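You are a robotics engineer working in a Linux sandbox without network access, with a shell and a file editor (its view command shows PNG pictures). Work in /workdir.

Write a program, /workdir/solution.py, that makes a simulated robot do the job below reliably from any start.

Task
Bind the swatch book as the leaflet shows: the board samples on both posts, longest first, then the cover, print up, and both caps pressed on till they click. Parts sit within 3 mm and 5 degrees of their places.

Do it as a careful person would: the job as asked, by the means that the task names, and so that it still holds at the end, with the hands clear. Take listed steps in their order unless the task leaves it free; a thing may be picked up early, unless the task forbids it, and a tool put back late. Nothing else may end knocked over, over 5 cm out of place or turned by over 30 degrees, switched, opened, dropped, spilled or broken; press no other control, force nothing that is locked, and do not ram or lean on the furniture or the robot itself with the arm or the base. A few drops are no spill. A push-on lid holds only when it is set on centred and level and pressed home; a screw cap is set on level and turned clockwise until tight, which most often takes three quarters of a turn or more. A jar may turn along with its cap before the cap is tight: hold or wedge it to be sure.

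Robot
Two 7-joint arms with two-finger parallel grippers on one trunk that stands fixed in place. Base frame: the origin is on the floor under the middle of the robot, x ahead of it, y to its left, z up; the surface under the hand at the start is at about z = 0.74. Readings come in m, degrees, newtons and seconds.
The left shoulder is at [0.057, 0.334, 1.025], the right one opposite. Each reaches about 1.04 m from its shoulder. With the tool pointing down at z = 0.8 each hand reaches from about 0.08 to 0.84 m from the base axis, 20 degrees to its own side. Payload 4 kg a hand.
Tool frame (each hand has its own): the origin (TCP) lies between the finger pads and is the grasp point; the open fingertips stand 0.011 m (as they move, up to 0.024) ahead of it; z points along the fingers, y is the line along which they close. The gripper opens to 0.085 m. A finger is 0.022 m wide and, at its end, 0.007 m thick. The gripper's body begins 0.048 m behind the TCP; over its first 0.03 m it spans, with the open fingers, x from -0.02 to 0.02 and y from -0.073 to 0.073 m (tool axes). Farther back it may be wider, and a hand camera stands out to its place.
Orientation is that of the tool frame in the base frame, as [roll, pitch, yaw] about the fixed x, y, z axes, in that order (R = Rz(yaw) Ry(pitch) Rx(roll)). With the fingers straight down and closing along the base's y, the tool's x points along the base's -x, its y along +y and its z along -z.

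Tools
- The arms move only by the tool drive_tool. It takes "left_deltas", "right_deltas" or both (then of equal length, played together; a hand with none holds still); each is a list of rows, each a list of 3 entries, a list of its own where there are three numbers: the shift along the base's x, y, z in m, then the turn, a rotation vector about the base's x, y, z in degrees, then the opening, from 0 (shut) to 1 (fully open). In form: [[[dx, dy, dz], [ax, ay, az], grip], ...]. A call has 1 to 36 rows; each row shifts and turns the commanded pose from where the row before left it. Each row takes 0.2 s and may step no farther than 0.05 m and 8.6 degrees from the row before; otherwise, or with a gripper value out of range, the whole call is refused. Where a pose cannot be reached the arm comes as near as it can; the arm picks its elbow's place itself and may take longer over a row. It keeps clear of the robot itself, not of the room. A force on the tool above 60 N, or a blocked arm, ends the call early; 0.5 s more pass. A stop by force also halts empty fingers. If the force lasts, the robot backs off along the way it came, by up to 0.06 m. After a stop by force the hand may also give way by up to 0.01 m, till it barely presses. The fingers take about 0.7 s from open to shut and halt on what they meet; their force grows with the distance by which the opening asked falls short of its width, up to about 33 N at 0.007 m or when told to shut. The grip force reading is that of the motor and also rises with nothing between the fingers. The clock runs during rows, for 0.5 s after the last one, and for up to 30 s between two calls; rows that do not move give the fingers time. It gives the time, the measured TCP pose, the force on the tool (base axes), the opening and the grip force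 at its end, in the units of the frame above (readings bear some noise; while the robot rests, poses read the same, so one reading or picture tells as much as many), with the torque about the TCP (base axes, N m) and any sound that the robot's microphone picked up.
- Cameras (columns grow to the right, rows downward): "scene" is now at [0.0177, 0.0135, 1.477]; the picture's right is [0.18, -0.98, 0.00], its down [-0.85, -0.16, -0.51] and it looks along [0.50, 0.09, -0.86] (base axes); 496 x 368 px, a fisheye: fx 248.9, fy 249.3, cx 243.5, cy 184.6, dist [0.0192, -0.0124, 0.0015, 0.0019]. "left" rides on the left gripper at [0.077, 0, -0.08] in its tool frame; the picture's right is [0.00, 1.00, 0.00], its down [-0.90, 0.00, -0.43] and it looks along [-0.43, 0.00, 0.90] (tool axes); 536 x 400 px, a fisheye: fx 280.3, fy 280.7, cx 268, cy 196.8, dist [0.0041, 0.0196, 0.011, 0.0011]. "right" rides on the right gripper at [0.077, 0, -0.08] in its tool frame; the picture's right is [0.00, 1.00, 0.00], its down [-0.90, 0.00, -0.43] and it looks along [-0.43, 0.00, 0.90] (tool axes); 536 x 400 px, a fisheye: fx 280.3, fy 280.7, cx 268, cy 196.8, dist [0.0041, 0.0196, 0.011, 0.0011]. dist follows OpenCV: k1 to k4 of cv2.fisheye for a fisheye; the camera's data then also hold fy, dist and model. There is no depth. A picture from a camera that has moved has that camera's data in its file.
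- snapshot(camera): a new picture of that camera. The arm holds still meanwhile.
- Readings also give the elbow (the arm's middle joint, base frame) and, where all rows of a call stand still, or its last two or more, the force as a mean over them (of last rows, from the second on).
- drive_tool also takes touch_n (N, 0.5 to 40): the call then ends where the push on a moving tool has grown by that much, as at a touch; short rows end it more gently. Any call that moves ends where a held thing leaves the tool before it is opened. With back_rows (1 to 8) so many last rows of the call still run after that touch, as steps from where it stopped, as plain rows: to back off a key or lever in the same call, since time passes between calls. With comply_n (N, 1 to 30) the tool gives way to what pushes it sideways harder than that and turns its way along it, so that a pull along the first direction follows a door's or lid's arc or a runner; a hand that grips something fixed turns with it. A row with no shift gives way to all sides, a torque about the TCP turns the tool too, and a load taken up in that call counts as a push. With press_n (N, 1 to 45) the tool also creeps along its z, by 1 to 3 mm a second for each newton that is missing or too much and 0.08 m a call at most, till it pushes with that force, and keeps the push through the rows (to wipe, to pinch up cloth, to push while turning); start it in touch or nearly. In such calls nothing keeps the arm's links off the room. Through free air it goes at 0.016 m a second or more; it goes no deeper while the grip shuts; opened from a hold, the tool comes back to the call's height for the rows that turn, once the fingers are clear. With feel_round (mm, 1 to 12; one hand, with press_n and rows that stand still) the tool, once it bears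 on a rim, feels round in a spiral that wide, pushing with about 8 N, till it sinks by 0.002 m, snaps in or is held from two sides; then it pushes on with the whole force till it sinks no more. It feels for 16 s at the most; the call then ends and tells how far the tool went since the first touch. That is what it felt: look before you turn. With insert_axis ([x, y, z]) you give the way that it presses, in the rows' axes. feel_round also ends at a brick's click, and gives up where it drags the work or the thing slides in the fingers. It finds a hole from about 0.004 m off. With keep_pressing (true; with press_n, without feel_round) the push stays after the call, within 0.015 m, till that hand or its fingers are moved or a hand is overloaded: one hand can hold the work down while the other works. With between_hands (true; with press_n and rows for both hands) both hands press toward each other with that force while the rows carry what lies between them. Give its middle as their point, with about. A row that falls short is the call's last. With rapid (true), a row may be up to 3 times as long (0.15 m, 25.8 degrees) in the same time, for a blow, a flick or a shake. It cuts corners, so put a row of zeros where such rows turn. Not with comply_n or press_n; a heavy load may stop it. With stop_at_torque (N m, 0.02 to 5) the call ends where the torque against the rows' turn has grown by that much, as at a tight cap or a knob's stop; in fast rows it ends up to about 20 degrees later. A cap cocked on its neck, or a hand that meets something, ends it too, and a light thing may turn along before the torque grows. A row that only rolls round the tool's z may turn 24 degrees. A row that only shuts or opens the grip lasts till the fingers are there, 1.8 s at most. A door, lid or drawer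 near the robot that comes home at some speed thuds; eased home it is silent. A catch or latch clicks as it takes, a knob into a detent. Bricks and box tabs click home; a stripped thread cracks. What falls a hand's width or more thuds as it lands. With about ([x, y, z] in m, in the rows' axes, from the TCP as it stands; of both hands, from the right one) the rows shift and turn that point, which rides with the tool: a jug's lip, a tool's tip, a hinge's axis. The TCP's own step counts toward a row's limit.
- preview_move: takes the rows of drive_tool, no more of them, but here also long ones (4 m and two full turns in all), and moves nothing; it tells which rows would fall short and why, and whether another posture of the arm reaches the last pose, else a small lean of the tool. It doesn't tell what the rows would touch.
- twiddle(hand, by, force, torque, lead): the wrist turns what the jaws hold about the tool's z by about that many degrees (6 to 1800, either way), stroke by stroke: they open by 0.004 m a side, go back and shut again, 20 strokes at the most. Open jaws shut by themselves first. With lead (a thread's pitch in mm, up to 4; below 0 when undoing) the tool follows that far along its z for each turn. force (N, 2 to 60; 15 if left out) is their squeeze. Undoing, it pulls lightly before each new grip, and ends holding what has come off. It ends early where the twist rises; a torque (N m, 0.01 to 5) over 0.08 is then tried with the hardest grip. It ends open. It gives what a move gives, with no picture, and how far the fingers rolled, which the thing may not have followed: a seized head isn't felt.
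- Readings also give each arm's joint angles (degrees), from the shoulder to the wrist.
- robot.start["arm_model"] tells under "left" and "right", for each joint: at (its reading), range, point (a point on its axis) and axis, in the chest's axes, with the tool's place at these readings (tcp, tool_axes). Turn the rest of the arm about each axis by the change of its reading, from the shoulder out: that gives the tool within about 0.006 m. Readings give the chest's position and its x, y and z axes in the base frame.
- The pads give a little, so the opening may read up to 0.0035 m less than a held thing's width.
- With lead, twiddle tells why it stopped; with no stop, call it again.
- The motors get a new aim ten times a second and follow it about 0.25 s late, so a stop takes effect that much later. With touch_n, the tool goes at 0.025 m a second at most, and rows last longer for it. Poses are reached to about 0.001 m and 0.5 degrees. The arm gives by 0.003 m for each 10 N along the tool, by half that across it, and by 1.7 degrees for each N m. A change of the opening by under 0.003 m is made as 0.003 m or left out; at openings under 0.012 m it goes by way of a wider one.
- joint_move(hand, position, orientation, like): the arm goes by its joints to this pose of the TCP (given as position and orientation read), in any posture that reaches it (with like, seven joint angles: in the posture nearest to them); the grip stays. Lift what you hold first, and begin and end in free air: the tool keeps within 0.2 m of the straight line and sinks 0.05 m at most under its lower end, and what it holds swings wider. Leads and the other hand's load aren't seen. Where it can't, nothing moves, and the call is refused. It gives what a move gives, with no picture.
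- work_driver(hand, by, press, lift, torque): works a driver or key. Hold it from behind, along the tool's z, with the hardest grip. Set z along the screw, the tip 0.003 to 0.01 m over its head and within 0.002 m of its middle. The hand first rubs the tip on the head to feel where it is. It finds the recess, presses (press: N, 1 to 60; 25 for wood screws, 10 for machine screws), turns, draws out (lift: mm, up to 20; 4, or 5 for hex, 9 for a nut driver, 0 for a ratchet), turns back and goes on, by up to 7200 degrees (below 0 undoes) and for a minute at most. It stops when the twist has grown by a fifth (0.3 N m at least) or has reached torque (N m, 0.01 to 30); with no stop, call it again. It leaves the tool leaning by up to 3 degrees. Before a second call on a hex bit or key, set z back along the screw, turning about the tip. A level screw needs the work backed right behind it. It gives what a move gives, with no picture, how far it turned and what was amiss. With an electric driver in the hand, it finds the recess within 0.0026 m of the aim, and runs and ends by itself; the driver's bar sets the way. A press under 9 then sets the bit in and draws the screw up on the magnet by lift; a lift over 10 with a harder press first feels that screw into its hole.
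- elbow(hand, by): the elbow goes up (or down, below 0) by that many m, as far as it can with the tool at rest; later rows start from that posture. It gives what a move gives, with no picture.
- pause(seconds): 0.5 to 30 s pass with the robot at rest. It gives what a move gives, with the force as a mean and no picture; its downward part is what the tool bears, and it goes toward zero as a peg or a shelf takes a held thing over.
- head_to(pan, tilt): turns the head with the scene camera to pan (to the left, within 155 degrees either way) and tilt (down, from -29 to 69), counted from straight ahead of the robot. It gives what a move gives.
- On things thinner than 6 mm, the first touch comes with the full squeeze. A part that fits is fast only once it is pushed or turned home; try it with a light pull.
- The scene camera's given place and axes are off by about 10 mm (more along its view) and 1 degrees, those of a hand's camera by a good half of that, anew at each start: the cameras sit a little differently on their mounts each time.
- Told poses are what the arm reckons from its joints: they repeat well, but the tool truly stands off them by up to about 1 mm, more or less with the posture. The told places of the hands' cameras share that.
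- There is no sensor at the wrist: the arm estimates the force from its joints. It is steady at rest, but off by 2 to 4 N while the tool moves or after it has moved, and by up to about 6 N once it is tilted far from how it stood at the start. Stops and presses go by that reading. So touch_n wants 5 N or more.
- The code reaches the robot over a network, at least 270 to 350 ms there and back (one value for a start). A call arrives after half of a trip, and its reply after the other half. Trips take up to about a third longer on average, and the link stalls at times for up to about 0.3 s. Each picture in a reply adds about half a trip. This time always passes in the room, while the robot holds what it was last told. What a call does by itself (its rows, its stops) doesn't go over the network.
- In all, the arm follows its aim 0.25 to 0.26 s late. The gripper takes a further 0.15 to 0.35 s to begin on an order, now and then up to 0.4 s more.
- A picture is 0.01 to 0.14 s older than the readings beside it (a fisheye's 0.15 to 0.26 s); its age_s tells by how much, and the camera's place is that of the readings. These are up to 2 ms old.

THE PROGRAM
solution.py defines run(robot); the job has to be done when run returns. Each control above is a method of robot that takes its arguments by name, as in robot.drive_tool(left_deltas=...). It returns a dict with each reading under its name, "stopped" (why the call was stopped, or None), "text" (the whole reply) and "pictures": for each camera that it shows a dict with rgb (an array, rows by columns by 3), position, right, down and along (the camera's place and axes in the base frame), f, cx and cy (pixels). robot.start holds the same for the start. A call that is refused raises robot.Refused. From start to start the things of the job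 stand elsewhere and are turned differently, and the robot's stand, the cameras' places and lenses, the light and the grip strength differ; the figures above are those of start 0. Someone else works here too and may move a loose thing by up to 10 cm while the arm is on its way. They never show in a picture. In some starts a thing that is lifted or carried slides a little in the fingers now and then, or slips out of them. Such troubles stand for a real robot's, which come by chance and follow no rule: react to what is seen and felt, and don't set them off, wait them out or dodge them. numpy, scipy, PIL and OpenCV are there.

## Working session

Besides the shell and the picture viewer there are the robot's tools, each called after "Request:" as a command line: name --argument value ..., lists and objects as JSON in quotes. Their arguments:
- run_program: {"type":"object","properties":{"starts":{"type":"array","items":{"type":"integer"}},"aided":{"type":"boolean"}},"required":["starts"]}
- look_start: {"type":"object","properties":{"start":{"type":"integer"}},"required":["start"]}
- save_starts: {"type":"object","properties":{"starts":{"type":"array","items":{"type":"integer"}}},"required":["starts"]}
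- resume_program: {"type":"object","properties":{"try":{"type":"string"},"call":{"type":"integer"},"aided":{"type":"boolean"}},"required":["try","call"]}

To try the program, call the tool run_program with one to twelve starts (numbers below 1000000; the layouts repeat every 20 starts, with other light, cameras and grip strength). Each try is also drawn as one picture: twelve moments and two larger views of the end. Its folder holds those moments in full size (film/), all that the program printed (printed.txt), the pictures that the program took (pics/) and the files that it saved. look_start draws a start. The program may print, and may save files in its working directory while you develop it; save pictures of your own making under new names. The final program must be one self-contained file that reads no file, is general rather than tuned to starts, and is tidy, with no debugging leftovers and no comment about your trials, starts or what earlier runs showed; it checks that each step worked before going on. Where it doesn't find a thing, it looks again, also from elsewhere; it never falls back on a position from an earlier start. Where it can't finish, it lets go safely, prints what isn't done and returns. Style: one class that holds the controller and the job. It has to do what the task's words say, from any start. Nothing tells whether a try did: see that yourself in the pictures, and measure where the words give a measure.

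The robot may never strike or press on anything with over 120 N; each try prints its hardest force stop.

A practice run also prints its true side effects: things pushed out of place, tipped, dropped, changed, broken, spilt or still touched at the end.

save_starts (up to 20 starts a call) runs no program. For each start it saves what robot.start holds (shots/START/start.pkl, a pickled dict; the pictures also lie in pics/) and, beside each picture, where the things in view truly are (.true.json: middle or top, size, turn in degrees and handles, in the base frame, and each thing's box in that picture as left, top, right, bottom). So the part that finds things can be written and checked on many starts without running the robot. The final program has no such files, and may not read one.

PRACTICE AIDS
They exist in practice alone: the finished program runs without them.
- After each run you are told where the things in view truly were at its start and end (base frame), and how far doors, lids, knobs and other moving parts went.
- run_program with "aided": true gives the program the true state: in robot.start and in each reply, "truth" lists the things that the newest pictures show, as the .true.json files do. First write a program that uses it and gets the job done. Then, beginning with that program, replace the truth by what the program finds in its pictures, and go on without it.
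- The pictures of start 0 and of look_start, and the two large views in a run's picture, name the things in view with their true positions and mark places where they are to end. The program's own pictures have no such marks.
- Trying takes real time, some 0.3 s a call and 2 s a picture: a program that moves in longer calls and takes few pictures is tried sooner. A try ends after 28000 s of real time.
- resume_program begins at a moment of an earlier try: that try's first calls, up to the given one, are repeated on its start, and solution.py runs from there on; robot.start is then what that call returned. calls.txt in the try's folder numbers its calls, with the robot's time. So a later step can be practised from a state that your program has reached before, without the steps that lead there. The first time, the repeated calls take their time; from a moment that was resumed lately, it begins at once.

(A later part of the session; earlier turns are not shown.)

```bash
cd /workdir; ls; ls dev runs; cat dev/p1_vision.py
```

```text
dev
pics
runs
shots
solution.py
start0
dev:
ba.py
base.py
cam.py
col.py
col2.py
e1.py
e2.py
e3.py
e4.py
lst.py
mm.py
mont.py
p1_vision.py
sel.py
starts.txt
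t.py
tv1.py
v

runs:
002_start0
003_start0
004_start0
005_start0
006_start10
006_start11
006_start6
"""Bind the swatch book: six board samples and the cover onto two posts, then two caps.

Lengths are in metres and poses are 4 x 4 matrices in the base frame. The frame of a board or of
the back lies on its underside, midway between the holes or posts, with x toward the far end. The
frame of a cap lies at its middle, with z from the open end to the dome.
"""
from collections import namedtuple
from types import SimpleNamespace

import cv2
import numpy as np
from numpy.linalg import inv, norm
from scipy.spatial.transform import Rotation


# ---------------------------------------------------------------- poses

def frame(position=(0, 0, 0), rotation=np.eye(3)):
    pose = np.eye(4)
    pose[:3, :3], pose[:3, 3] = rotation, position
    return pose


def shift(x=0.0, y=0.0, z=0.0):
    return frame((x, y, z))


def turn(x=0.0, y=0.0, z=0.0):
    """The turn by a rotation vector in degrees."""
    return nudge(np.radians([0, 0, 0, x, y, z]))


def nudge(step):
    """The pose for a shift and a rotation vector in radians."""
    return frame(step[:3], cv2.Rodrigues(np.array(step[3:6], float))[0])


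def apply(pose, points):
    return np.asarray(points) @ pose[:3, :3].T + pose[:3, 3]


def unit(vectors):
    return vectors / (norm(vectors, axis=-1, keepdims=True) + 1e-12)


def heading(pose):
    return np.degrees(np.arctan2(pose[1, 0], pose[0, 0]))


def lean(pose):
    """Degrees between a pose's z and straight up."""
    return np.degrees(np.arccos(np.clip(pose[2, 2], -1, 1)))


def level(pose, height=None):
    """The same place and heading, lying flat."""
    return shift(*pose[:2, 3], pose[2, 3] if height is None else height) @ turn(z=heading(pose))


def at_height(pose, height):
    return shift(z=height - pose[2, 3]) @ pose


def apart(a, b):
    """Distance and angle in degrees between two poses."""
    return norm(a[:3, 3] - b[:3, 3]), np.degrees(Rotation.from_matrix(a[:3, :3].T @ b[:3, :3]).magnitude())


# ---------------------------------------------------------------- the kit and the gripper

# lead: from the frame's origin to the square end. colour: in a picture balanced on the mat.
Part = namedtuple("Part", "name length width thickness lead colour")
SAMPLES = [
    Part("honeycomb sample", 0.232, 0.052, 0.010, 0.042, (138, 111, 78)),
    Part("double wall sample", 0.208, 0.052, 0.007, 0.042, (163, 147, 115)),
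    Part("foam sample", 0.184, 0.052, 0.005, 0.042, (203, 203, 200)),
    Part("red flute sample", 0.160, 0.052, 0.004, 0.042, (140, 50, 45)),
    Part("grey chip sample", 0.136, 0.052, 0.004, 0.042, (120, 120, 116)),
    Part("gold foil sample", 0.112, 0.052, 0.004, 0.042, (165, 131, 47)),
]
COVER = Part("cover", 0.084, 0.052, 0.005, 0.042, (38, 58, 96))
BOARDS = sorted(SAMPLES, key=lambda part: -part.length) + [COVER]
BACK = Part("back", 0.240, 0.058, 0.008, 0.046, (43, 45, 49))
MAT = Part("mat", 0.760, 0.320, 0.008, 0.380, (57, 90, 76))
CAP = Part("cap", 0.018, 0.018, 0.015, 0.009, (50, 52, 55))
FINGERS = Part("fingers", 0.022, 0.007, 0.037, 0.011, (35, 36, 36))
POSTS = (-0.028, 0.028)
POST_TOP, HOLE_RADIUS, CORNER = 0.057, 0.0037, 0.008
BORE_RADIUS, DOME = 0.0032, 0.002
BATTEN_HEIGHT = 0.008
TABLE_HEIGHT = 0.74

FULL_GAP = 0.085
MOUNT = shift(0.0768, 0, -0.0789) @ turn(z=90) @ turn(x=-25.5)
FINGERS_DOWN = turn(y=180)


def finger_reach(gap):
    """How far the fingertips stand ahead of the TCP at this opening."""
    return float(np.interp(gap, [0, 0.018, 0.0336, 0.043, 0.052, 0.060, 0.0685, 0.077, 0.085],
                           [0.0242, 0.0243, 0.0231, 0.0221, 0.0207, 0.0190, 0.0168, 0.0140, 0.0106]))


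def solid(part, pose, height=None):
    """A part's bounding box: its pose, lowest corner and highest corner."""
    low = np.array([-part.lead, -part.width / 2, 0])
    return pose, low, low + [part.length, part.width, height or part.thickness]


def gripper_boxes(tool, gap):
    """Boxes round the fingertips, finger backs, links and body."""
    tip, half = finger_reach(gap), gap / 2
    boxes = [(tool, np.array([-0.02, -0.073, -0.078]), np.array([0.02, 0.073, -0.048]))]
    for width, inner, outer, near, far in ((0.011, half, half + 0.008, tip - 0.014, tip),
                                           (0.011, half, half + 0.016, tip - 0.032, tip - 0.014),
                                           (0.019, half - 0.002, min(half + 0.042, 0.073), -0.048, tip - 0.032)):
        boxes.append((tool, np.array([-width, inner, near]), np.array([width, outer, far])))
        boxes.append((tool, np.array([-width, -outer, near]), np.array([width, -inner, far])))
    return boxes


# ---------------------------------------------------------------- pictures

def tone(rgb):
    """Log brightness, red over green, and blue over green."""
    log = np.log(np.maximum(rgb, 0) + 10.0)
    return np.stack([log.mean(-1), log[..., 0] - log[..., 1], log[..., 2] - log[..., 1]], -1)


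def likeness(rgb, colour, shading=0.22):
    """From 0 to 1: how well the pixels match a colour, allowing for so much shading."""
    wanted = tone(np.array(colour, float))
    spread = 0.07 + 0.12 * norm(wanted[1:])
    return np.exp(-0.5 * (((tone(rgb) - wanted) / [shading, spread, spread]) ** 2).sum(-1))


def make_view(picture, error, gap=None):
    """A picture, balanced on the mat's green. error is that camera's shared mount and lens error."""
    rgb = cv2.GaussianBlur(picture["rgb"].astype(np.float32), (0, 0), 0.5)
    green = (rgb[..., 1] > 1.25 * rgb[..., 0]) & (rgb[..., 1] > 1.05 * rgb[..., 2]) & (rgb[..., 1] > 40)
    if green.sum() > 1500:
        rgb *= MAT.colour / np.median(rgb[green], axis=0)
    axes = Rotation.from_matrix(np.array([picture["right"], picture["down"], picture["along"]]).T)
    camera = frame(picture["position"], axes.as_matrix())
    tool = camera @ inv(MOUNT)
    return SimpleNamespace(rgb=rgb, camera=camera, tool=tool, gap=gap, error=error,
                           focal=np.array([picture["f"], picture.get("fy", picture["f"])]),
                           centre=np.array([picture["cx"], picture["cy"]]),
                           dist=np.array(picture.get("dist", np.zeros(4))),
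                           blockers=[] if gap is None else gripper_boxes(tool, gap))


def eye(view):
    return (view.camera @ nudge(view.error))[:3, 3]


def project(view, points, error=None):
    error = view.error if error is None else error
    camera = view.camera @ nudge(error)
    local = (points - camera[:3, 3]) @ camera[:3, :3]
    radius = np.hypot(local[..., 0], local[..., 1]) + 1e-12
    angle = np.arctan2(radius, local[..., 2])
    bent = angle * np.polyval([*view.dist[::-1], 1], angle ** 2)
    return local[..., :2] * (bent / radius)[..., None] * view.focal * (1 + error[6]) + view.centre + error[7:9]


def pixels(view, spots):
    """The colours at picture places of any shape."""
    flat = spots.reshape(len(spots), -1, 2).astype(np.float32)
    rgb = cv2.remap(view.rgb, flat[..., 0], flat[..., 1], cv2.INTER_CUBIC, borderMode=cv2.BORDER_REPLICATE)
    return rgb.reshape(*spots.shape[:-1], 3)


def in_sight(view, points, blockers=(), margin=0.0015):
    """Which points lie in the picture with neither the gripper nor one of the boxes before them."""
    spots = project(view, points)
    clear = ((spots > 4) & (spots < np.array(view.rgb.shape[1::-1]) - 5)).all(-1)
    for pose, low, high in [*view.blockers, *blockers]:
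        start = apply(inv(pose), eye(view))
        way = apply(inv(pose), points) - start + 1e-12
        a, b = (low - margin - start) / way, (high + margin - start) / way
        enters, leaves = np.minimum(a, b).max(-1), np.maximum(a, b).min(-1)
        clear &= (enters > leaves) | (enters > 1) | (leaves < 0)
    return clear


def overhead(view, middle, half, step, blockers=()):
    """The level square round a point as seen from above: its points, colours and what is in sight."""
    steps = np.arange(-round(half / step), round(half / step) + 1) * step
    points = np.asarray(middle) + np.stack([*np.meshgrid(steps, steps), np.zeros((len(steps),) * 2)], -1)
    return points, pixels(view, project(view, points)), in_sight(view, points, blockers)


# ---------------------------------------------------------------- outlines

def stroke(start, end, spacing):
    """Points and tangents along a straight edge."""
    start, end = np.array(start, float), np.array(end, float)
    count = max(2, int(norm(end - start) / spacing))
    return start + np.outer((np.arange(count) + 0.5) / count, end - start), np.tile(unit(end - start), (count, 1))


def circle(radius, height, count):
    angles = np.arange(count) * 2 * np.pi / count
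    return np.c_[radius * np.cos(angles), radius * np.sin(angles), np.full(count, height)]


def rim(radius, height, x=0.0):
    """Points and tangents round a hole, clockwise from above."""
    points = circle(radius, height, 20)
    return points + [x, 0, 0], unit(np.cross(points, [0, 0, 1]))


def outline(part, pose, view):
    """A part's edges in its own frame, each running with the part on its left as the camera sees it.

    Gives points, tangents, the height of the side wall that blurs each edge, and which are holes.
    """
    camera = apply(inv(pose), eye(view))
    if part is CAP:
        radius, half = CAP.width / 2, CAP.thickness / 2
        cloud = np.vstack([circle(radius, -half, 32), circle(radius, half - DOME, 32),
                           circle(0.7 * radius, half - DOME / 2, 24), circle(0.3 * radius, half - DOME / 10, 8)])
        ring = cloud[cv2.convexHull(project(view, apply(pose, cloud)).astype(np.float32), clockwise=True,
                                    returnPoints=False)[:, 0]]
        closed = np.vstack([ring, ring[:1]])
        run = np.r_[0, np.cumsum(norm(np.diff(project(view, apply(pose, closed)), axis=0), axis=1))]
        marks = (np.arange(48) + 0.5) / 48 * run[-1]
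        points = np.stack([np.interp(marks, run, closed[:, axis]) for axis in range(3)], -1)
        tangents = unit(np.diff(closed, axis=0))[np.searchsorted(run, marks) - 1]
        return points, tangents, np.zeros(48), np.zeros(48, bool)
    if part is FINGERS:
        x, y, z = FINGERS.lead, view.gap / 2, finger_reach(view.gap)
        edges = [((-x, y, z - 0.022), (-x, y, z - 0.002)), ((0.002 - x, y, z), (x - 0.002, y, z)),
                 ((x, y + 0.0015, z), (x, y + 0.0055, z))]
        edges = [(b, a) for a, b in edges] + [(np.multiply(a, (1, -1, 1)), np.multiply(b, (1, -1, 1))) for a, b in edges]
        points, tangents = map(np.vstack, zip(*(stroke(a, b, 0.001) for a, b in edges)))
        return points, tangents, np.zeros(len(points)), np.zeros(len(points), bool)
    near, far, side, top = -part.lead, part.length - part.lead, part.width / 2, part.thickness
    cut = CORNER if part in BOARDS else 0.002
    spacing = 0.006 if part is MAT else 0.003
    points, tangents = map(np.vstack, zip(
        stroke((near + 0.002, -side, top), (far - cut, -side, top), spacing),
        stroke((far, cut - side, top), (far, side - cut, top), spacing / 1.5),
        stroke((far - cut, side, top), (near + 0.002, side, top), spacing),
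        stroke((near, side - 0.002, top), (near, 0.002 - side, top), spacing / 1.5)))
    wall = top * (((camera - points) * np.cross(tangents, [0, 0, 1])).sum(1) > 0)
    if part is MAT:
        wall *= 0
    if part is BACK:
        points[:, 2] -= wall
        wall *= 0
    points[:, 2] -= wall / 2
    hole = np.zeros(len(points), bool)
    if part in BOARDS:
        for x in POSTS:
            more, ways = rim(HOLE_RADIUS, top, x)
            points, tangents = np.vstack([points, more]), np.vstack([tangents, ways])
            wall, hole = np.r_[wall, np.zeros(len(more))], np.r_[hole, np.ones(len(more), bool)]
    return points, tangents, wall, hole


def find_edges(part, pose, view, reach, blockers=()):
    """Look for a part's edges within reach of where the pose puts them."""
    points, tangents, wall, hole = outline(part, pose, view)
    world = apply(pose, points)
    keep = np.ones(len(world), bool) if part is FINGERS else in_sight(view, world, blockers)
    if keep.sum() < 6:
        return None
    total = len(points)
    points, tangents, wall, hole, world = (a[keep] for a in (points, tangents, wall, hole, world))
    spots = project(view, world)
    along = unit(project(view, apply(pose, points + 1e-4 * tangents)) - spots)
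    outward = along[:, ::-1] * [-1, 1]
    blur = abs(((project(view, world + np.outer(wall / 2, pose[:3, 2])) - spots) * outward).sum(1))
    scale = view.focal[0] / norm(world - eye(view), axis=1)
    width = np.maximum(np.where(hole, min(reach, 0.003), reach) * scale, 1.5) + blur
    count = int(np.ceil(2 * width.max())) + 6
    offsets = np.arange(-count, count + 1) / 2
    profile = pixels(view, spots[:, None, None] + offsets[None, :, None, None] * outward[:, None, None]
                     + np.array([-0.8, 0, 0.8])[None, None, :, None] * along[:, None, None]).mean(2)
    slope = norm(profile[:, 2:] - profile[:, :-2], axis=2)
    inside, outside, offsets = profile[:, :-10], profile[:, 10:], offsets[5:-5]
    before, here, after = slope[:, 3:-5], slope[:, 4:-4], slope[:, 5:-3]
    if part in BOARDS or part is MAT:
        fits = likeness(inside, part.colour, 0.4)
    else:
        a, b = tone(inside), tone(outside)
        dark = (a[..., 0] < np.log(105)) & (a[..., 1] > -0.25)
        green = b[..., 1] < a[..., 1] - 0.08
        fits = 1.0 * (dark & (green if part is BACK else green | (b[..., 0] > a[..., 0] + 0.25)))
    merit = (fits > 0.08) * (here >= before) * (here >= after) * (here > 3) * np.sqrt(here * fits)
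    merit *= np.exp(-0.5 * (offsets / width[:, None]) ** 2) * (abs(offsets) <= width[:, None] + 0.5)
    rows, best = np.arange(len(spots)), merit.argmax(1)
    before, here, after = before[rows, best], here[rows, best], after[rows, best]
    offset = offsets[best] + 0.25 * np.clip((after - before) / (2 * here - before - after + 1e-6), -1, 1)
    return SimpleNamespace(view=view, points=points, spots=spots + offset[:, None] * outward, outward=outward,
                           found=merit[rows, best] > 0, blur=blur, hole=hole, scale=scale, share=len(points) / total)


def misfit(edges, pose, error=None):
    """Pixels from the posed outline to the edges that were found."""
    return ((project(edges.view, apply(pose, edges.points), error) - edges.spots) * edges.outward).sum(1)


def adjust(blocks, start, spread, reach, rounds=3):
    """Robust Gauss-Newton round zero. A block is (edges, its unknowns, misfit as their function)."""
    values, free = start.copy(), spread > 0
    for _ in range(rounds):
        normal, pull = np.diag(1 / np.where(free, spread, 1) ** 2), -values / np.where(free, spread, 1) ** 2
        for edges, unknowns, function in blocks:
            residual = function(values[unknowns])
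            slopes = np.zeros((len(residual), len(unknowns)))
            for column in np.flatnonzero(free[unknowns]):
                slopes[:, column] = (function(values[unknowns] + 1e-6 * (np.arange(len(unknowns)) == column)) - residual) / 1e-6
            tolerance = np.maximum(0.4, reach * edges.scale / 3) + edges.blur
            weights = edges.found / (1 + (residual / tolerance) ** 2) / (tolerance + 0.2) ** 2
            normal[np.ix_(unknowns, unknowns)] += slopes.T @ (slopes * weights[:, None])
            pull[unknowns] -= slopes.T @ (weights * residual)
        values += np.linalg.solve(normal, pull)
    return values


def fit(part, pose, views, reach, rise=0.001, tilt=0.0, blockers=()):
    """Fit a part's pose to its edges in the views.

    reach is how far off the guess may be; rise and tilt (degrees) are how far its height and lean
    may give. Gives the pose, the share of the edges and of the hole rims in sight that agree with
    it, and the share of the outline that is in sight.
    """
    guess = pose
    upright = frame(guess[:3, 3]) if part is CAP else guess

    def moved(step):
        return upright @ nudge(step) @ inv(upright) @ guess

    spread = np.array([0.02, 0.02, rise, np.radians(tilt), np.radians(tilt), np.radians(tilt) if part is CAP else 0.2])
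    step, found = np.zeros(6), []
    for width in [reach / 1.8 ** k for k in range(8) if reach / 1.8 ** k > 0.0008] + [0.0006]:
        found = [e for e in (find_edges(part, moved(step), view, width, blockers) for view in views) if e]
        blocks = [(e, np.arange(6), lambda s, e=e: misfit(e, moved(s))) for e in found]
        step = adjust(blocks, step, spread, width)
    pose = moved(step)
    if not found:
        return SimpleNamespace(pose=pose, edges=0.0, holes=0.0, seen=0.0, scatter=1.0)
    errors = np.concatenate([np.where(e.found, np.maximum(abs(misfit(e, pose)) - 1.2 * e.blur, 0), 9) for e in found])
    good, hole = errors < 0.9, np.concatenate([e.hole for e in found])
    return SimpleNamespace(pose=pose, edges=good[~hole].sum() / max((~hole).sum(), 1),
                           holes=good[hole].sum() / max(hole.sum(), 16), seen=max(e.share for e in found),
                           scatter=np.minimum(errors, 1.5).mean())


# ---------------------------------------------------------------- searching

def candidates(part, view, middle, half, blockers=(), count=3):
    """Likely level poses for a part in the square round middle, which is at the height of its top."""
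    step = 0.003
    points, rgb, clear = overhead(view, middle, half, step, blockers)
    match = np.clip(4 * likeness(rgb, part.colour) - 1, -1, 1) * clear
    if (match > 0).sum() * step ** 2 < 0.25 * part.length * part.width:
        return []
    layers = np.dstack([match, tone(rgb)[..., 0], clear]).astype(np.float32)
    size, long, wide = len(match), round(part.length / step), round(part.width / step)
    padded = int(size * 1.42) | 1
    options = []
    for angle in range(0, 180, 4):
        warp = cv2.getRotationMatrix2D(((size - 1) / 2,) * 2, angle, 1)
        warp[:, 2] += (padded - size) / 2
        match, light, known = cv2.split(cv2.warpAffine(layers, warp, (padded, padded)))
        score = cv2.blur(match, (long | 1, (wide - 2) | 1))
        for axis, span, run in ((0, wide, (long | 1, 1)), (1, long, (1, wide | 1))):
            ahead, behind = np.roll(np.dstack([light, match, known]), -1, axis), np.roll(np.dstack([light, match, known]), 1, axis)
            jump = np.maximum(abs(ahead - behind)[..., 0] / 0.15, abs(ahead - behind)[..., 1] / 1.5)
            border = cv2.blur((np.minimum(jump, 1) - 0.4) * ahead[..., 2] * behind[..., 2], run)
            score += 0.25 * (np.roll(border, round(span / 2), axis) + np.roll(border, -round(span / 2), axis))
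        for _ in range(2):
            _, peak, _, spot = cv2.minMaxLoc(score)
            offset = cv2.invertAffineTransform(warp) @ [*spot, 1] * step
            options.append((peak, points[0, 0] + [*offset, -part.thickness], angle))
            cv2.circle(score, spot, wide, -1, -1)
    chosen = []
    for peak, place, angle in sorted(options, key=lambda option: -option[0]):
        if peak > 0.3 and len(chosen) < count and all(norm(place - other) > 0.03 for other, _ in chosen):
            chosen.append((place, angle))
    return [frame(place) @ turn(z=angle + flip) @ shift(part.lead - part.length / 2)
            for place, angle in chosen for flip in (0, 180)]


def post_contrast(pose, view):
    """How strongly the posts stand out from their surroundings where this pose of the back has them."""
    axes = apply(pose, [[x, 0, z] for x in POSTS for z in np.linspace(0.025, POST_TOP - 0.002, 12)])
    clear = in_sight(view, axes)
    if not clear.any():
        return 0.0
    sideways = 0.007 * unit(np.cross(axes - eye(view), pose[:3, 2]))
    left, middle, right = (tone(pixels(view, project(view, axes + k * sideways))) for k in (-1, 0, 1))
    return float(np.minimum(norm(middle - left, axis=1), norm(middle - right, axis=1))[clear].sum() / len(axes))


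def search(part, view, middle, half, blockers=()):
    """The best fit of a board or of the bare back in the square round middle, or None."""
    best, best_merit = None, 0
    for guess in candidates(part, view, middle, half, blockers):
        found = fit(part, guess, [view], 0.008, rise=0.006, blockers=blockers)
        proof = 4 * post_contrast(found.pose, view) if part is BACK else found.holes
        merit = (found.edges + proof) * np.sqrt(found.seen)
        if found.edges > 0.65 and proof > 0.35 and found.seen > 0.55 and merit > best_merit:
            best, best_merit = found, merit
    return best
```

```bash
cd /workdir; cat dev/base.py dev/e3.py dev/cam.py dev/tv1.py dev/sel.py
```

```text
import numpy as np, pickle, time
from scipy.spatial.transform import Rotation as Rot
Z=[0,0,0]
def Rdown(yaw=0,pitch=0):
    # yaw 0: start orientation; pitch>0 lowers the camera
    return Rot.from_euler('z',yaw,degrees=True).as_matrix()@np.diag([-1.,1,-1])@Rot.from_euler('y',-pitch,degrees=True).as_matrix()
def ext(g): return np.interp(g,[0,.018,.0336,.052,.0685,.0851],[.0242,.0243,.0231,.0207,.0168,.0106])
class B:
    def __init__(s,robot):
        s.r=robot; s.last=robot.start; s.log=[('start',robot.start)]; s.truth={}
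        s.grip={h:s.last[h+'_finger_gap']/0.0851 for h in('left','right')}
        s.grip={h:min(1,g) for h,g in s.grip.items()}
        s.cmd={h:s.pose(h) for h in('left','right')}
        s.tr()
    def tr(s):
        T=s.last.get('truth',[])
        for t in T:
            if 'cap' not in t['name']: s.truth[t['name']]=t
        s.caps=[t for t in T if 'cap' in t['name']]
    def pose(s,h):
        return np.array(s.last[h+'_position']),Rot.from_euler('xyz',s.last[h+'_orientation'],degrees=True).as_matrix()
    def rows(s,h,p,R=None,step=0.04,astep=8,grip=None):
        p0,R0=s.cmd[h]
        if p is None: p=p0
        if R is None: R=R0
        d=np.array(p)-p0; rv=np.degrees(Rot.from_matrix(R@R0.T).as_rotvec())
        n=max(1,int(np.ceil(max(np.linalg.norm(d)/step,np.linalg.norm(rv)/astep))))
        if grip is not None: s.grip[h]=grip
        s.cmd[h]=(np.array(p,float),R)
        return [[(d/n).tolist(),(rv/n).tolist(),s.grip[h]] for _ in range(n)]
    def drive(s,h,rows,tag='',**kw):
        for i in range(0,len(rows),36):
            s.last=s.r.drive_tool(**{h+'_deltas':rows[i:i+36]},**kw)
        p,R=s.pose(h)
        if s.last['stopped'] or 'press_n' in kw or np.linalg.norm(p-s.cmd[h][0])>0.003: s.cmd[h]=(p,R)
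        s.keep(tag); s.say(h,tag)
        return s.last
    def say(s,h,tag):
        l=s.last
        extra=[x for x in l['text'].split('\n') if not x.startswith(('left_','right_','time','chest','head','left joints','right joints'))]
        print(len(s.log)-1,tag,l['time'],l[h+'_position'],l[h+'_orientation'],'F',l[h+'_wrist_force'],'gap',l[h+'_finger_gap'],l[h+'_gripper_force'],'J',[round(a) for a in l[h+'_joint angles']],[e[:150] for e in extra])
    def keep(s,tag):
        s.log.append((tag,s.last))
    def go(s,h,p,R=None,tag='',step=0.04,grip=None,hold=0,**kw):
        rows=s.rows(h,p,R,step,grip=grip)
        rows+=[[Z,Z,s.grip[h]]]*hold
        return s.drive(h,rows,tag,**kw)
    def setgrip(s,h,gap,tag='grip'):
        s.grip[h]=gap/0.085; return s.drive(h,[[Z,Z,s.grip[h]]],tag)
    def snap(s,c,tag=''):
        s.last={**s.last,**s.r.snapshot(camera=c)}; s.keep(tag); s.tr(); return s.last
    def save(s):
        pickle.dump(s.log,open('log.pkl','wb'))
def run(robot):
    b=B(robot)
    def ax(t): a=np.radians(t['yaw']); return np.array([np.cos(a),np.sin(a),0])
    def show(n): t=b.truth[n]; print('   TRUE',n,t['centre'],t['yaw'],t['tilt'],t['foot_top_z'])
    try:
        caps=b.caps
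        bk=b.truth['swatch book back']; c=np.array(bk['centre']); 
        park={'left':[0.42,c[1]+0.40,1.0],'right':[0.42,c[1]-0.40,1.0]}
        b.go('left',park['left'])
        for h,views in (('right',[(0,0,0.9),(0,-25,0.9),(-150,0,0.9),(-90,20,0.86)]),('left',[(0,0,0.9),(90,-25,0.9),(180,0,0.9),(270,15,0.86)])):
            s=1 if h=='left' else -1
            for yaw,pitch,z in views:
                R=Rdown(yaw,pitch); look=np.array([c[0]-0.05,c[1]+s*0.15,0.756]); cam_dir=R@np.array([-0.43,0,0.9])
                p=look-cam_dir*0.24-R@np.array([0.077,0,-0.08])
                b.go(h,p,R,'cal'); b.snap(h,'cal')
            if h=='right': b.go(h,park[h],Rdown(-90))
        names=['honeycomb board sample','double wall board sample','foam board sample','red flute board sample','grey chip board sample','gold foil board sample','swatch book cover']
        top=0.754; cur='left'
        for n in names:
            t=b.truth[n]; h='left' if t['centre'][1]-c[1]>0.1 else 'right'
            if h!=cur: b.go(cur,park[cur],None,'park'); cur=h
            L,W,T=t['size']; g=np.array(t['centre'])-ax(t)*(L/2-0.042); R=Rdown(t['yaw'])
            zg=0.756-0.001+ext(0.052)
            b.go(h,[g[0],g[1],0.85],R,'over',grip=0.064/0.085)
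            b.go(h,[g[0],g[1],0.81],R,'over'); b.snap(h,'pre:'+n)
            b.go(h,[g[0],g[1],zg],R,'down',step=0.005,touch_n=6)
            b.setgrip(h,0.049)
            b.go(h,[g[0],g[1],0.835],R,'lift',step=0.02)
            bk=b.truth['swatch book back']; m=np.array(bk['centre'])-ax(bk)*0.074; R=Rdown(bk['yaw'])
            v=m+ax(bk)*0.045+np.array([-0.05,0,0])
            b.go(h,[v[0],v[1],0.835],R,'view'); b.snap(h,'side:'+n)
            v=m+ax(bk)*0.075
            b.go(h,[v[0],v[1],0.835],R,'view'); b.snap(h,'top:'+n); show(n); show('swatch book back')
            bk=b.truth['swatch book back']; m=np.array(bk['centre'])-ax(bk)*0.074; R=Rdown(bk['yaw'])
            b.go(h,[m[0],m[1],0.83],R,'hover'); b.snap(h,'hover:'+n); show(n)
            b.go(h,[m[0],m[1],top+ext(0.052)-0.002],R,'insert',step=0.005,touch_n=6)
            b.snap(h,'in:'+n); show(n)
            b.setgrip(h,0.064)
            b.go(h,[m[0],m[1],0.845],R,'up'); b.snap(h,'after:'+n); show(n); show('swatch book back')
            top+=T
        for k,cp in enumerate(caps):
            g=cp['centre']; R=Rdown(-90)
            b.go(h,[g[0],g[1],0.85],R,'over',grip=0.035/0.085)
            b.go(h,[g[0],g[1],0.80],R,'over'); b.snap(h,'precap')
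            b.go(h,[g[0],g[1],cp['foot_top_z'][0]+0.004+0.0243],R,'down',step=0.005,touch_n=6)
            b.setgrip(h,0.0)
            b.go(h,[g[0],g[1],0.845],R,'lift',step=0.02); b.snap(h,'capheld')
            bk=b.truth['swatch book back']; m=np.array(bk['centre'])-ax(bk)*(0.046,0.102)[k]
            b.go(h,[m[0],m[1]-0.05,0.845],R,'view'); b.snap(h,'captop')
            b.go(h,[m[0],m[1],0.838],R,'hover'); b.snap(h,'caphover'); print(b.caps)
            b.go(h,[m[0],m[1],top+0.0283-0.002],R,'insert',step=0.003,touch_n=6); b.snap(h,'capin'); print(b.caps)
            for i in range(6):
                b.drive(h,[[[0,0,-0.001],Z,0]]*2+[[Z,Z,0]]*2,'press')
            b.snap(h,'cappressed'); print(b.caps)
            b.cmd[h]=b.pose(h)
            b.drive(h,[[[0,0,0.004],Z,0]]*3,'relax'); b.cmd[h]=b.pose(h)
            b.setgrip(h,0.035)
            b.go(h,[m[0],m[1],0.86],R,'up'); b.snap(h,'aftercap'); print(b.caps)
    finally:
        b.save()
import numpy as np, cv2, pickle
from scipy.spatial.transform import Rotation as Rot
def proj(pic,P,d=np.zeros(9)):
    R=np.array([pic['right'],pic['down'],pic['along']]).T
    u,_,vt=np.linalg.svd(R);R=u@vt
    Q=(np.asarray(P,float)-pic['position'])@R-d[:3]
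    Q=Q@Rot.from_rotvec(d[3:6]).as_matrix()
    r=np.hypot(Q[...,0],Q[...,1])+1e-12; th=np.arctan2(r,Q[...,2]); k=pic['dist']
    td=th*(1+k[0]*th**2+k[1]*th**4+k[2]*th**6+k[3]*th**8)
    return np.stack([pic['f']*(1+d[6])*td*Q[...,0]/r+pic['cx']+d[7],pic['fy']*(1+d[6])*td*Q[...,1]/r+pic['cy']+d[8]],-1)
def rect(pic,c,half,z,res,d=np.zeros(9)):
    xs=c[0]+np.arange(half[0],-half[0],-res); ys=c[1]+np.arange(half[1],-half[1],-res)
    X,Y=np.meshgrid(xs,ys,indexing='ij')
    uv=proj(pic,np.stack([X,Y,np.full_like(X,z)],-1),d).astype(np.float32)
    return cv2.remap(pic['rgb'],uv[...,0],uv[...,1],cv2.INTER_CUBIC)
def pics(run):
    L=pickle.load(open(f'runs/{run}/log.pkl','rb'))
    out=[];seen=set()
    for t,l in L:
        for c,p in l.get('pictures',{}).items():
            k=(c,tuple(p['position']),p['rgb'][::7,::7].sum())
            if k not in seen: seen.add(k); out.append((t,c,p,l))
    return out
import sys,json,pickle,time; sys.path.insert(0,'dev')
from p1_vision import *
def truepose(t,part):
    a=t['yaw']; return shift(*t['centre'][:2],t['foot_top_z'][0])@turn(z=a)@shift(part.lead-part.length/2)
def tpart(t):
    for p in BOARDS+[BACK]:
        if t['name'].split()[0]==p.name.split()[0] or t['name']=='swatch book '+p.name: return p
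if __name__=='__main__':
  for i in map(int,sys.argv[1:]):
    s=pickle.load(open(f'shots/{i}/start.pkl','rb'))
    T={}
    for c in('left','right','scene'):
        for t in json.load(open(f'shots/{i}/pics/000_{c}.true.json'))['things']:
            if tpart(t): T[tpart(t)]=truepose(t,tpart(t))
            if 'work' in t['name']: mid=t['centre']
    for c in('left','right','scene'):
        v=make_view(s['pictures'][c],np.zeros(9),s.get(c+'_finger_gap')); t0=time.time(); o=[]
        for p in BOARDS+[BACK]:
            f=search(p,v,[mid[0],mid[1],(0.748 if p is BACK else 0.756)+p.thickness],0.45)
            if f: d,a=apart(f.pose,T[p]); o.append(f"{p.name[:4]} {d*1e3:.0f}/{a:.0f} e{f.edges:.2f} h{post_contrast(f.pose,v) if p is BACK else f.holes:.2f}"+('!!!' if d>.03 or a>5 else ''))
        print(i,c[0],f'{time.time()-t0:.0f}s',' | '.join(o))
import sys; sys.path.insert(0,'dev')
from cam import *
from PIL import Image, ImageDraw
def sheet(items,out,cols=3,scale=1.0,box=None,gamma=0.8):
    ims=[]
    for name,rgb in items:
        if box: rgb=rgb[box[1]:box[3],box[0]:box[2]]
        im=Image.fromarray((255*(rgb/255.)**gamma).astype(np.uint8))
        im=im.resize((int(im.width*scale),int(im.height*scale)),Image.LANCZOS)
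        ImageDraw.Draw(im).text((3,3),name,fill=(255,0,255)); ims.append(im)
    w=max(i.width for i in ims);h=max(i.height for i in ims)
    M=Image.new('RGB',(w*cols,h*((len(ims)+cols-1)//cols)))
    for k,i in enumerate(ims): M.paste(i,((k%cols)*w,(k//cols)*h))
    M.save(out)
if __name__=='__main__':
    P=pics(sys.argv[1]); pre=sys.argv[2].split(',')
    box=eval(sys.argv[5]) if len(sys.argv)>5 else None
    sheet([(f'{i} {t} {c}',p['rgb']) for i,(t,c,p,l) in enumerate(P) if any(t.startswith(x) for x in pre)],'dev/v/a.png',int(sys.argv[3]),float(sys.argv[4]),box)
```

```bash
cd /workdir; python3 dev/sel.py 005_start0 pre:hon,side:hon,top:hon,hover:hon,in:hon,after:hon,side:gold,hover:gold,after:swatch 3 1.0; head -c 2500 shots/0/pics/000_scene.true.json; python3 - <<'E'
import pickle
s=pickle.load(open('/workdir/shots/0/start.pkl','rb'))
print(s.keys()); print(s['text']); print({k:v for k,v in s['pictures']['left'].items() if k!='rgb'})
E
```

```text
{"time_s": 0.0, "things": [{"name": "honeycomb board sample", "centre": [0.397, 0.25, 0.761], "size": [0.232, 0.052, 0.01], "yaw": -88.0, "tilt": 0, "foot_top_z": [0.756, 0.766], "box": [157, 178, 224, 201]}, {"name": "double wall board sample", "centre": [0.597, 0.25, 0.759], "size": [0.208, 0.052, 0.007], "yaw": -92.0, "tilt": 0, "foot_top_z": [0.756, 0.763], "box": [179, 135, 233, 156]}, {"name": "foam board sample", "centre": [0.397, -0.25, 0.758], "size": [0.184, 0.052, 0.005], "yaw": -89.0, "tilt": 0, "foot_top_z": [0.756, 0.761], "box": [309, 201, 361, 224]}, {"name": "red flute board sample", "centre": [0.597, -0.25, 0.758], "size": [0.16, 0.052, 0.004], "yaw": -91.0, "tilt": 0, "foot_top_z": [0.756, 0.76], "box": [314, 156, 354, 175]}, {"name": "grey chip board sample", "centre": [0.497, 0.25, 0.758], "size":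 [0.136, 0.052, 0.004], "yaw": -87.0, "tilt": 0, "foot_top_z": [0.756, 0.76], "box": [178, 158, 218, 175]}, {"name": "gold foil board sample", "centre": [0.497, -0.25, 0.758], "size": [0.112, 0.052, 0.004], "yaw": -93.0, "tilt": 0, "foot_top_z": [0.756, 0.76], "box": [319, 178, 350, 197]}, {"name": "swatch book cover", "centre": [0.387, 0.03, 0.758], "size": [0.084, 0.052, 0.005], "yaw": -90.0, "tilt": 0, "foot_top_z": [0.756, 0.761], "box": [240, 194, 267, 211]}, {"name": "post cap", "centre": [0.484, -0.043, 0.755], "size": [0.018, 0.018, 0.015], "yaw": -152.0, "tilt": 0, "foot_top_z": [0.748, 0.763]}, {"name": "post cap", "centre": [0.355, -0.103, 0.755], "size": [0.018, 0.018, 0.015], "yaw": -170.0, "tilt": 0, "foot_top_z": [0.748, 0.763]}, {"name": "swatch book back", "centre": [0.547, 0.0, 0.777], "size": [0.24, 0.058, 0.057], "yaw": -90.0, "tilt": 0, "foot_top_z": [0.748, 0.805], "box": [235, 153, 301, 178]}, {"name": "swatch work board", "centre": [0.497, 0.0, 0.748], "size": [0.76, 0.32, 0.016], "yaw": -90.0, "tilt": 0, "foot_top_z": [0.74, 0.756], "box": [153, 134, 369, 238]}, {"name": "swatch book leaflet", "centre": [0.827, -0.001, 0.873], "size": [0.42, 0.193, 0.265], "yaw": -81.0, "tilt": 0, "foot_top_z": [0.74, 1.005], "box": [225, 57, 333, 135]}]}dict_keys(['stopped', 'text', 'time', 'left_position', 'left_orientation', 'left_wrist_force', 'left_wrist_torque', 'left_finger_gap', 'left_gripper_force', 'left_joint angles', 'left_elbow', 'right_position', 'right_orientation', 'right_wrist_force', 'right_wrist_torque', 'right_finger_gap', 'right_gripper_force', 'right_joint angles', 'right_elbow', 'chest position', 'chest axes', 'head pan, tilt', 'pictures', 'arm_model'])
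time: 0.0
left_position: [0.4672, 0.2783, 1.0396]
left_orientation: [180.0, 0.1, -179.9]
left_wrist_force: [0.0, 0.0, 0.0]
left_wrist_torque: [0.0, 0.0, 0.0]
left_finger_gap: 0.0851
left_gripper_force: 0.1
left_joint angles: [-37.3, 29.3, -69.8, 89.0, 27.7, 81.1, 145.4]
left_elbow: [0.214, 0.4589, 1.395]
right_position: [0.5263, -0.1346, 1.0091]
right_orientation: [-179.9, 0.1, -179.9]
right_wrist_force: [0.0, 0.0, 0.0]
right_wrist_torque: [0.0, 0.0, 0.0]
right_finger_gap: 0.0851
right_gripper_force: 0.2
right_joint angles: [2.4, 32.9, -35.8, 74.7, 19.1, 78.3, 142.4]
right_elbow: [0.2859, -0.3271, 1.38]
chest position: [0.0001, 0.0, 1.025]
chest axes: [[1.0, 0.0004, 0.0], [-0.0004, 1.0, 0.0], [0.0, 0.0, 1.0]]
head pan, tilt: [10.4, 59.4]
{'position': array([0.3902, 0.2772, 1.1189]), 'right': array([-3.e-04,  1.e+00, -1.e-04]), 'down': array([9.023e-01, 3.000e-04, 4.313e-01]), 'along': array([ 4.313e-01,  1.000e-04, -9.023e-01]), 'f': 280.3, 'cx': 268.0, 'cy': 196.8, 'fy': 280.7, 'dist': array([0.0041, 0.0196, 0.011 , 0.0011]), 'model': 'fisheye', 'age_s': 0.184}
```

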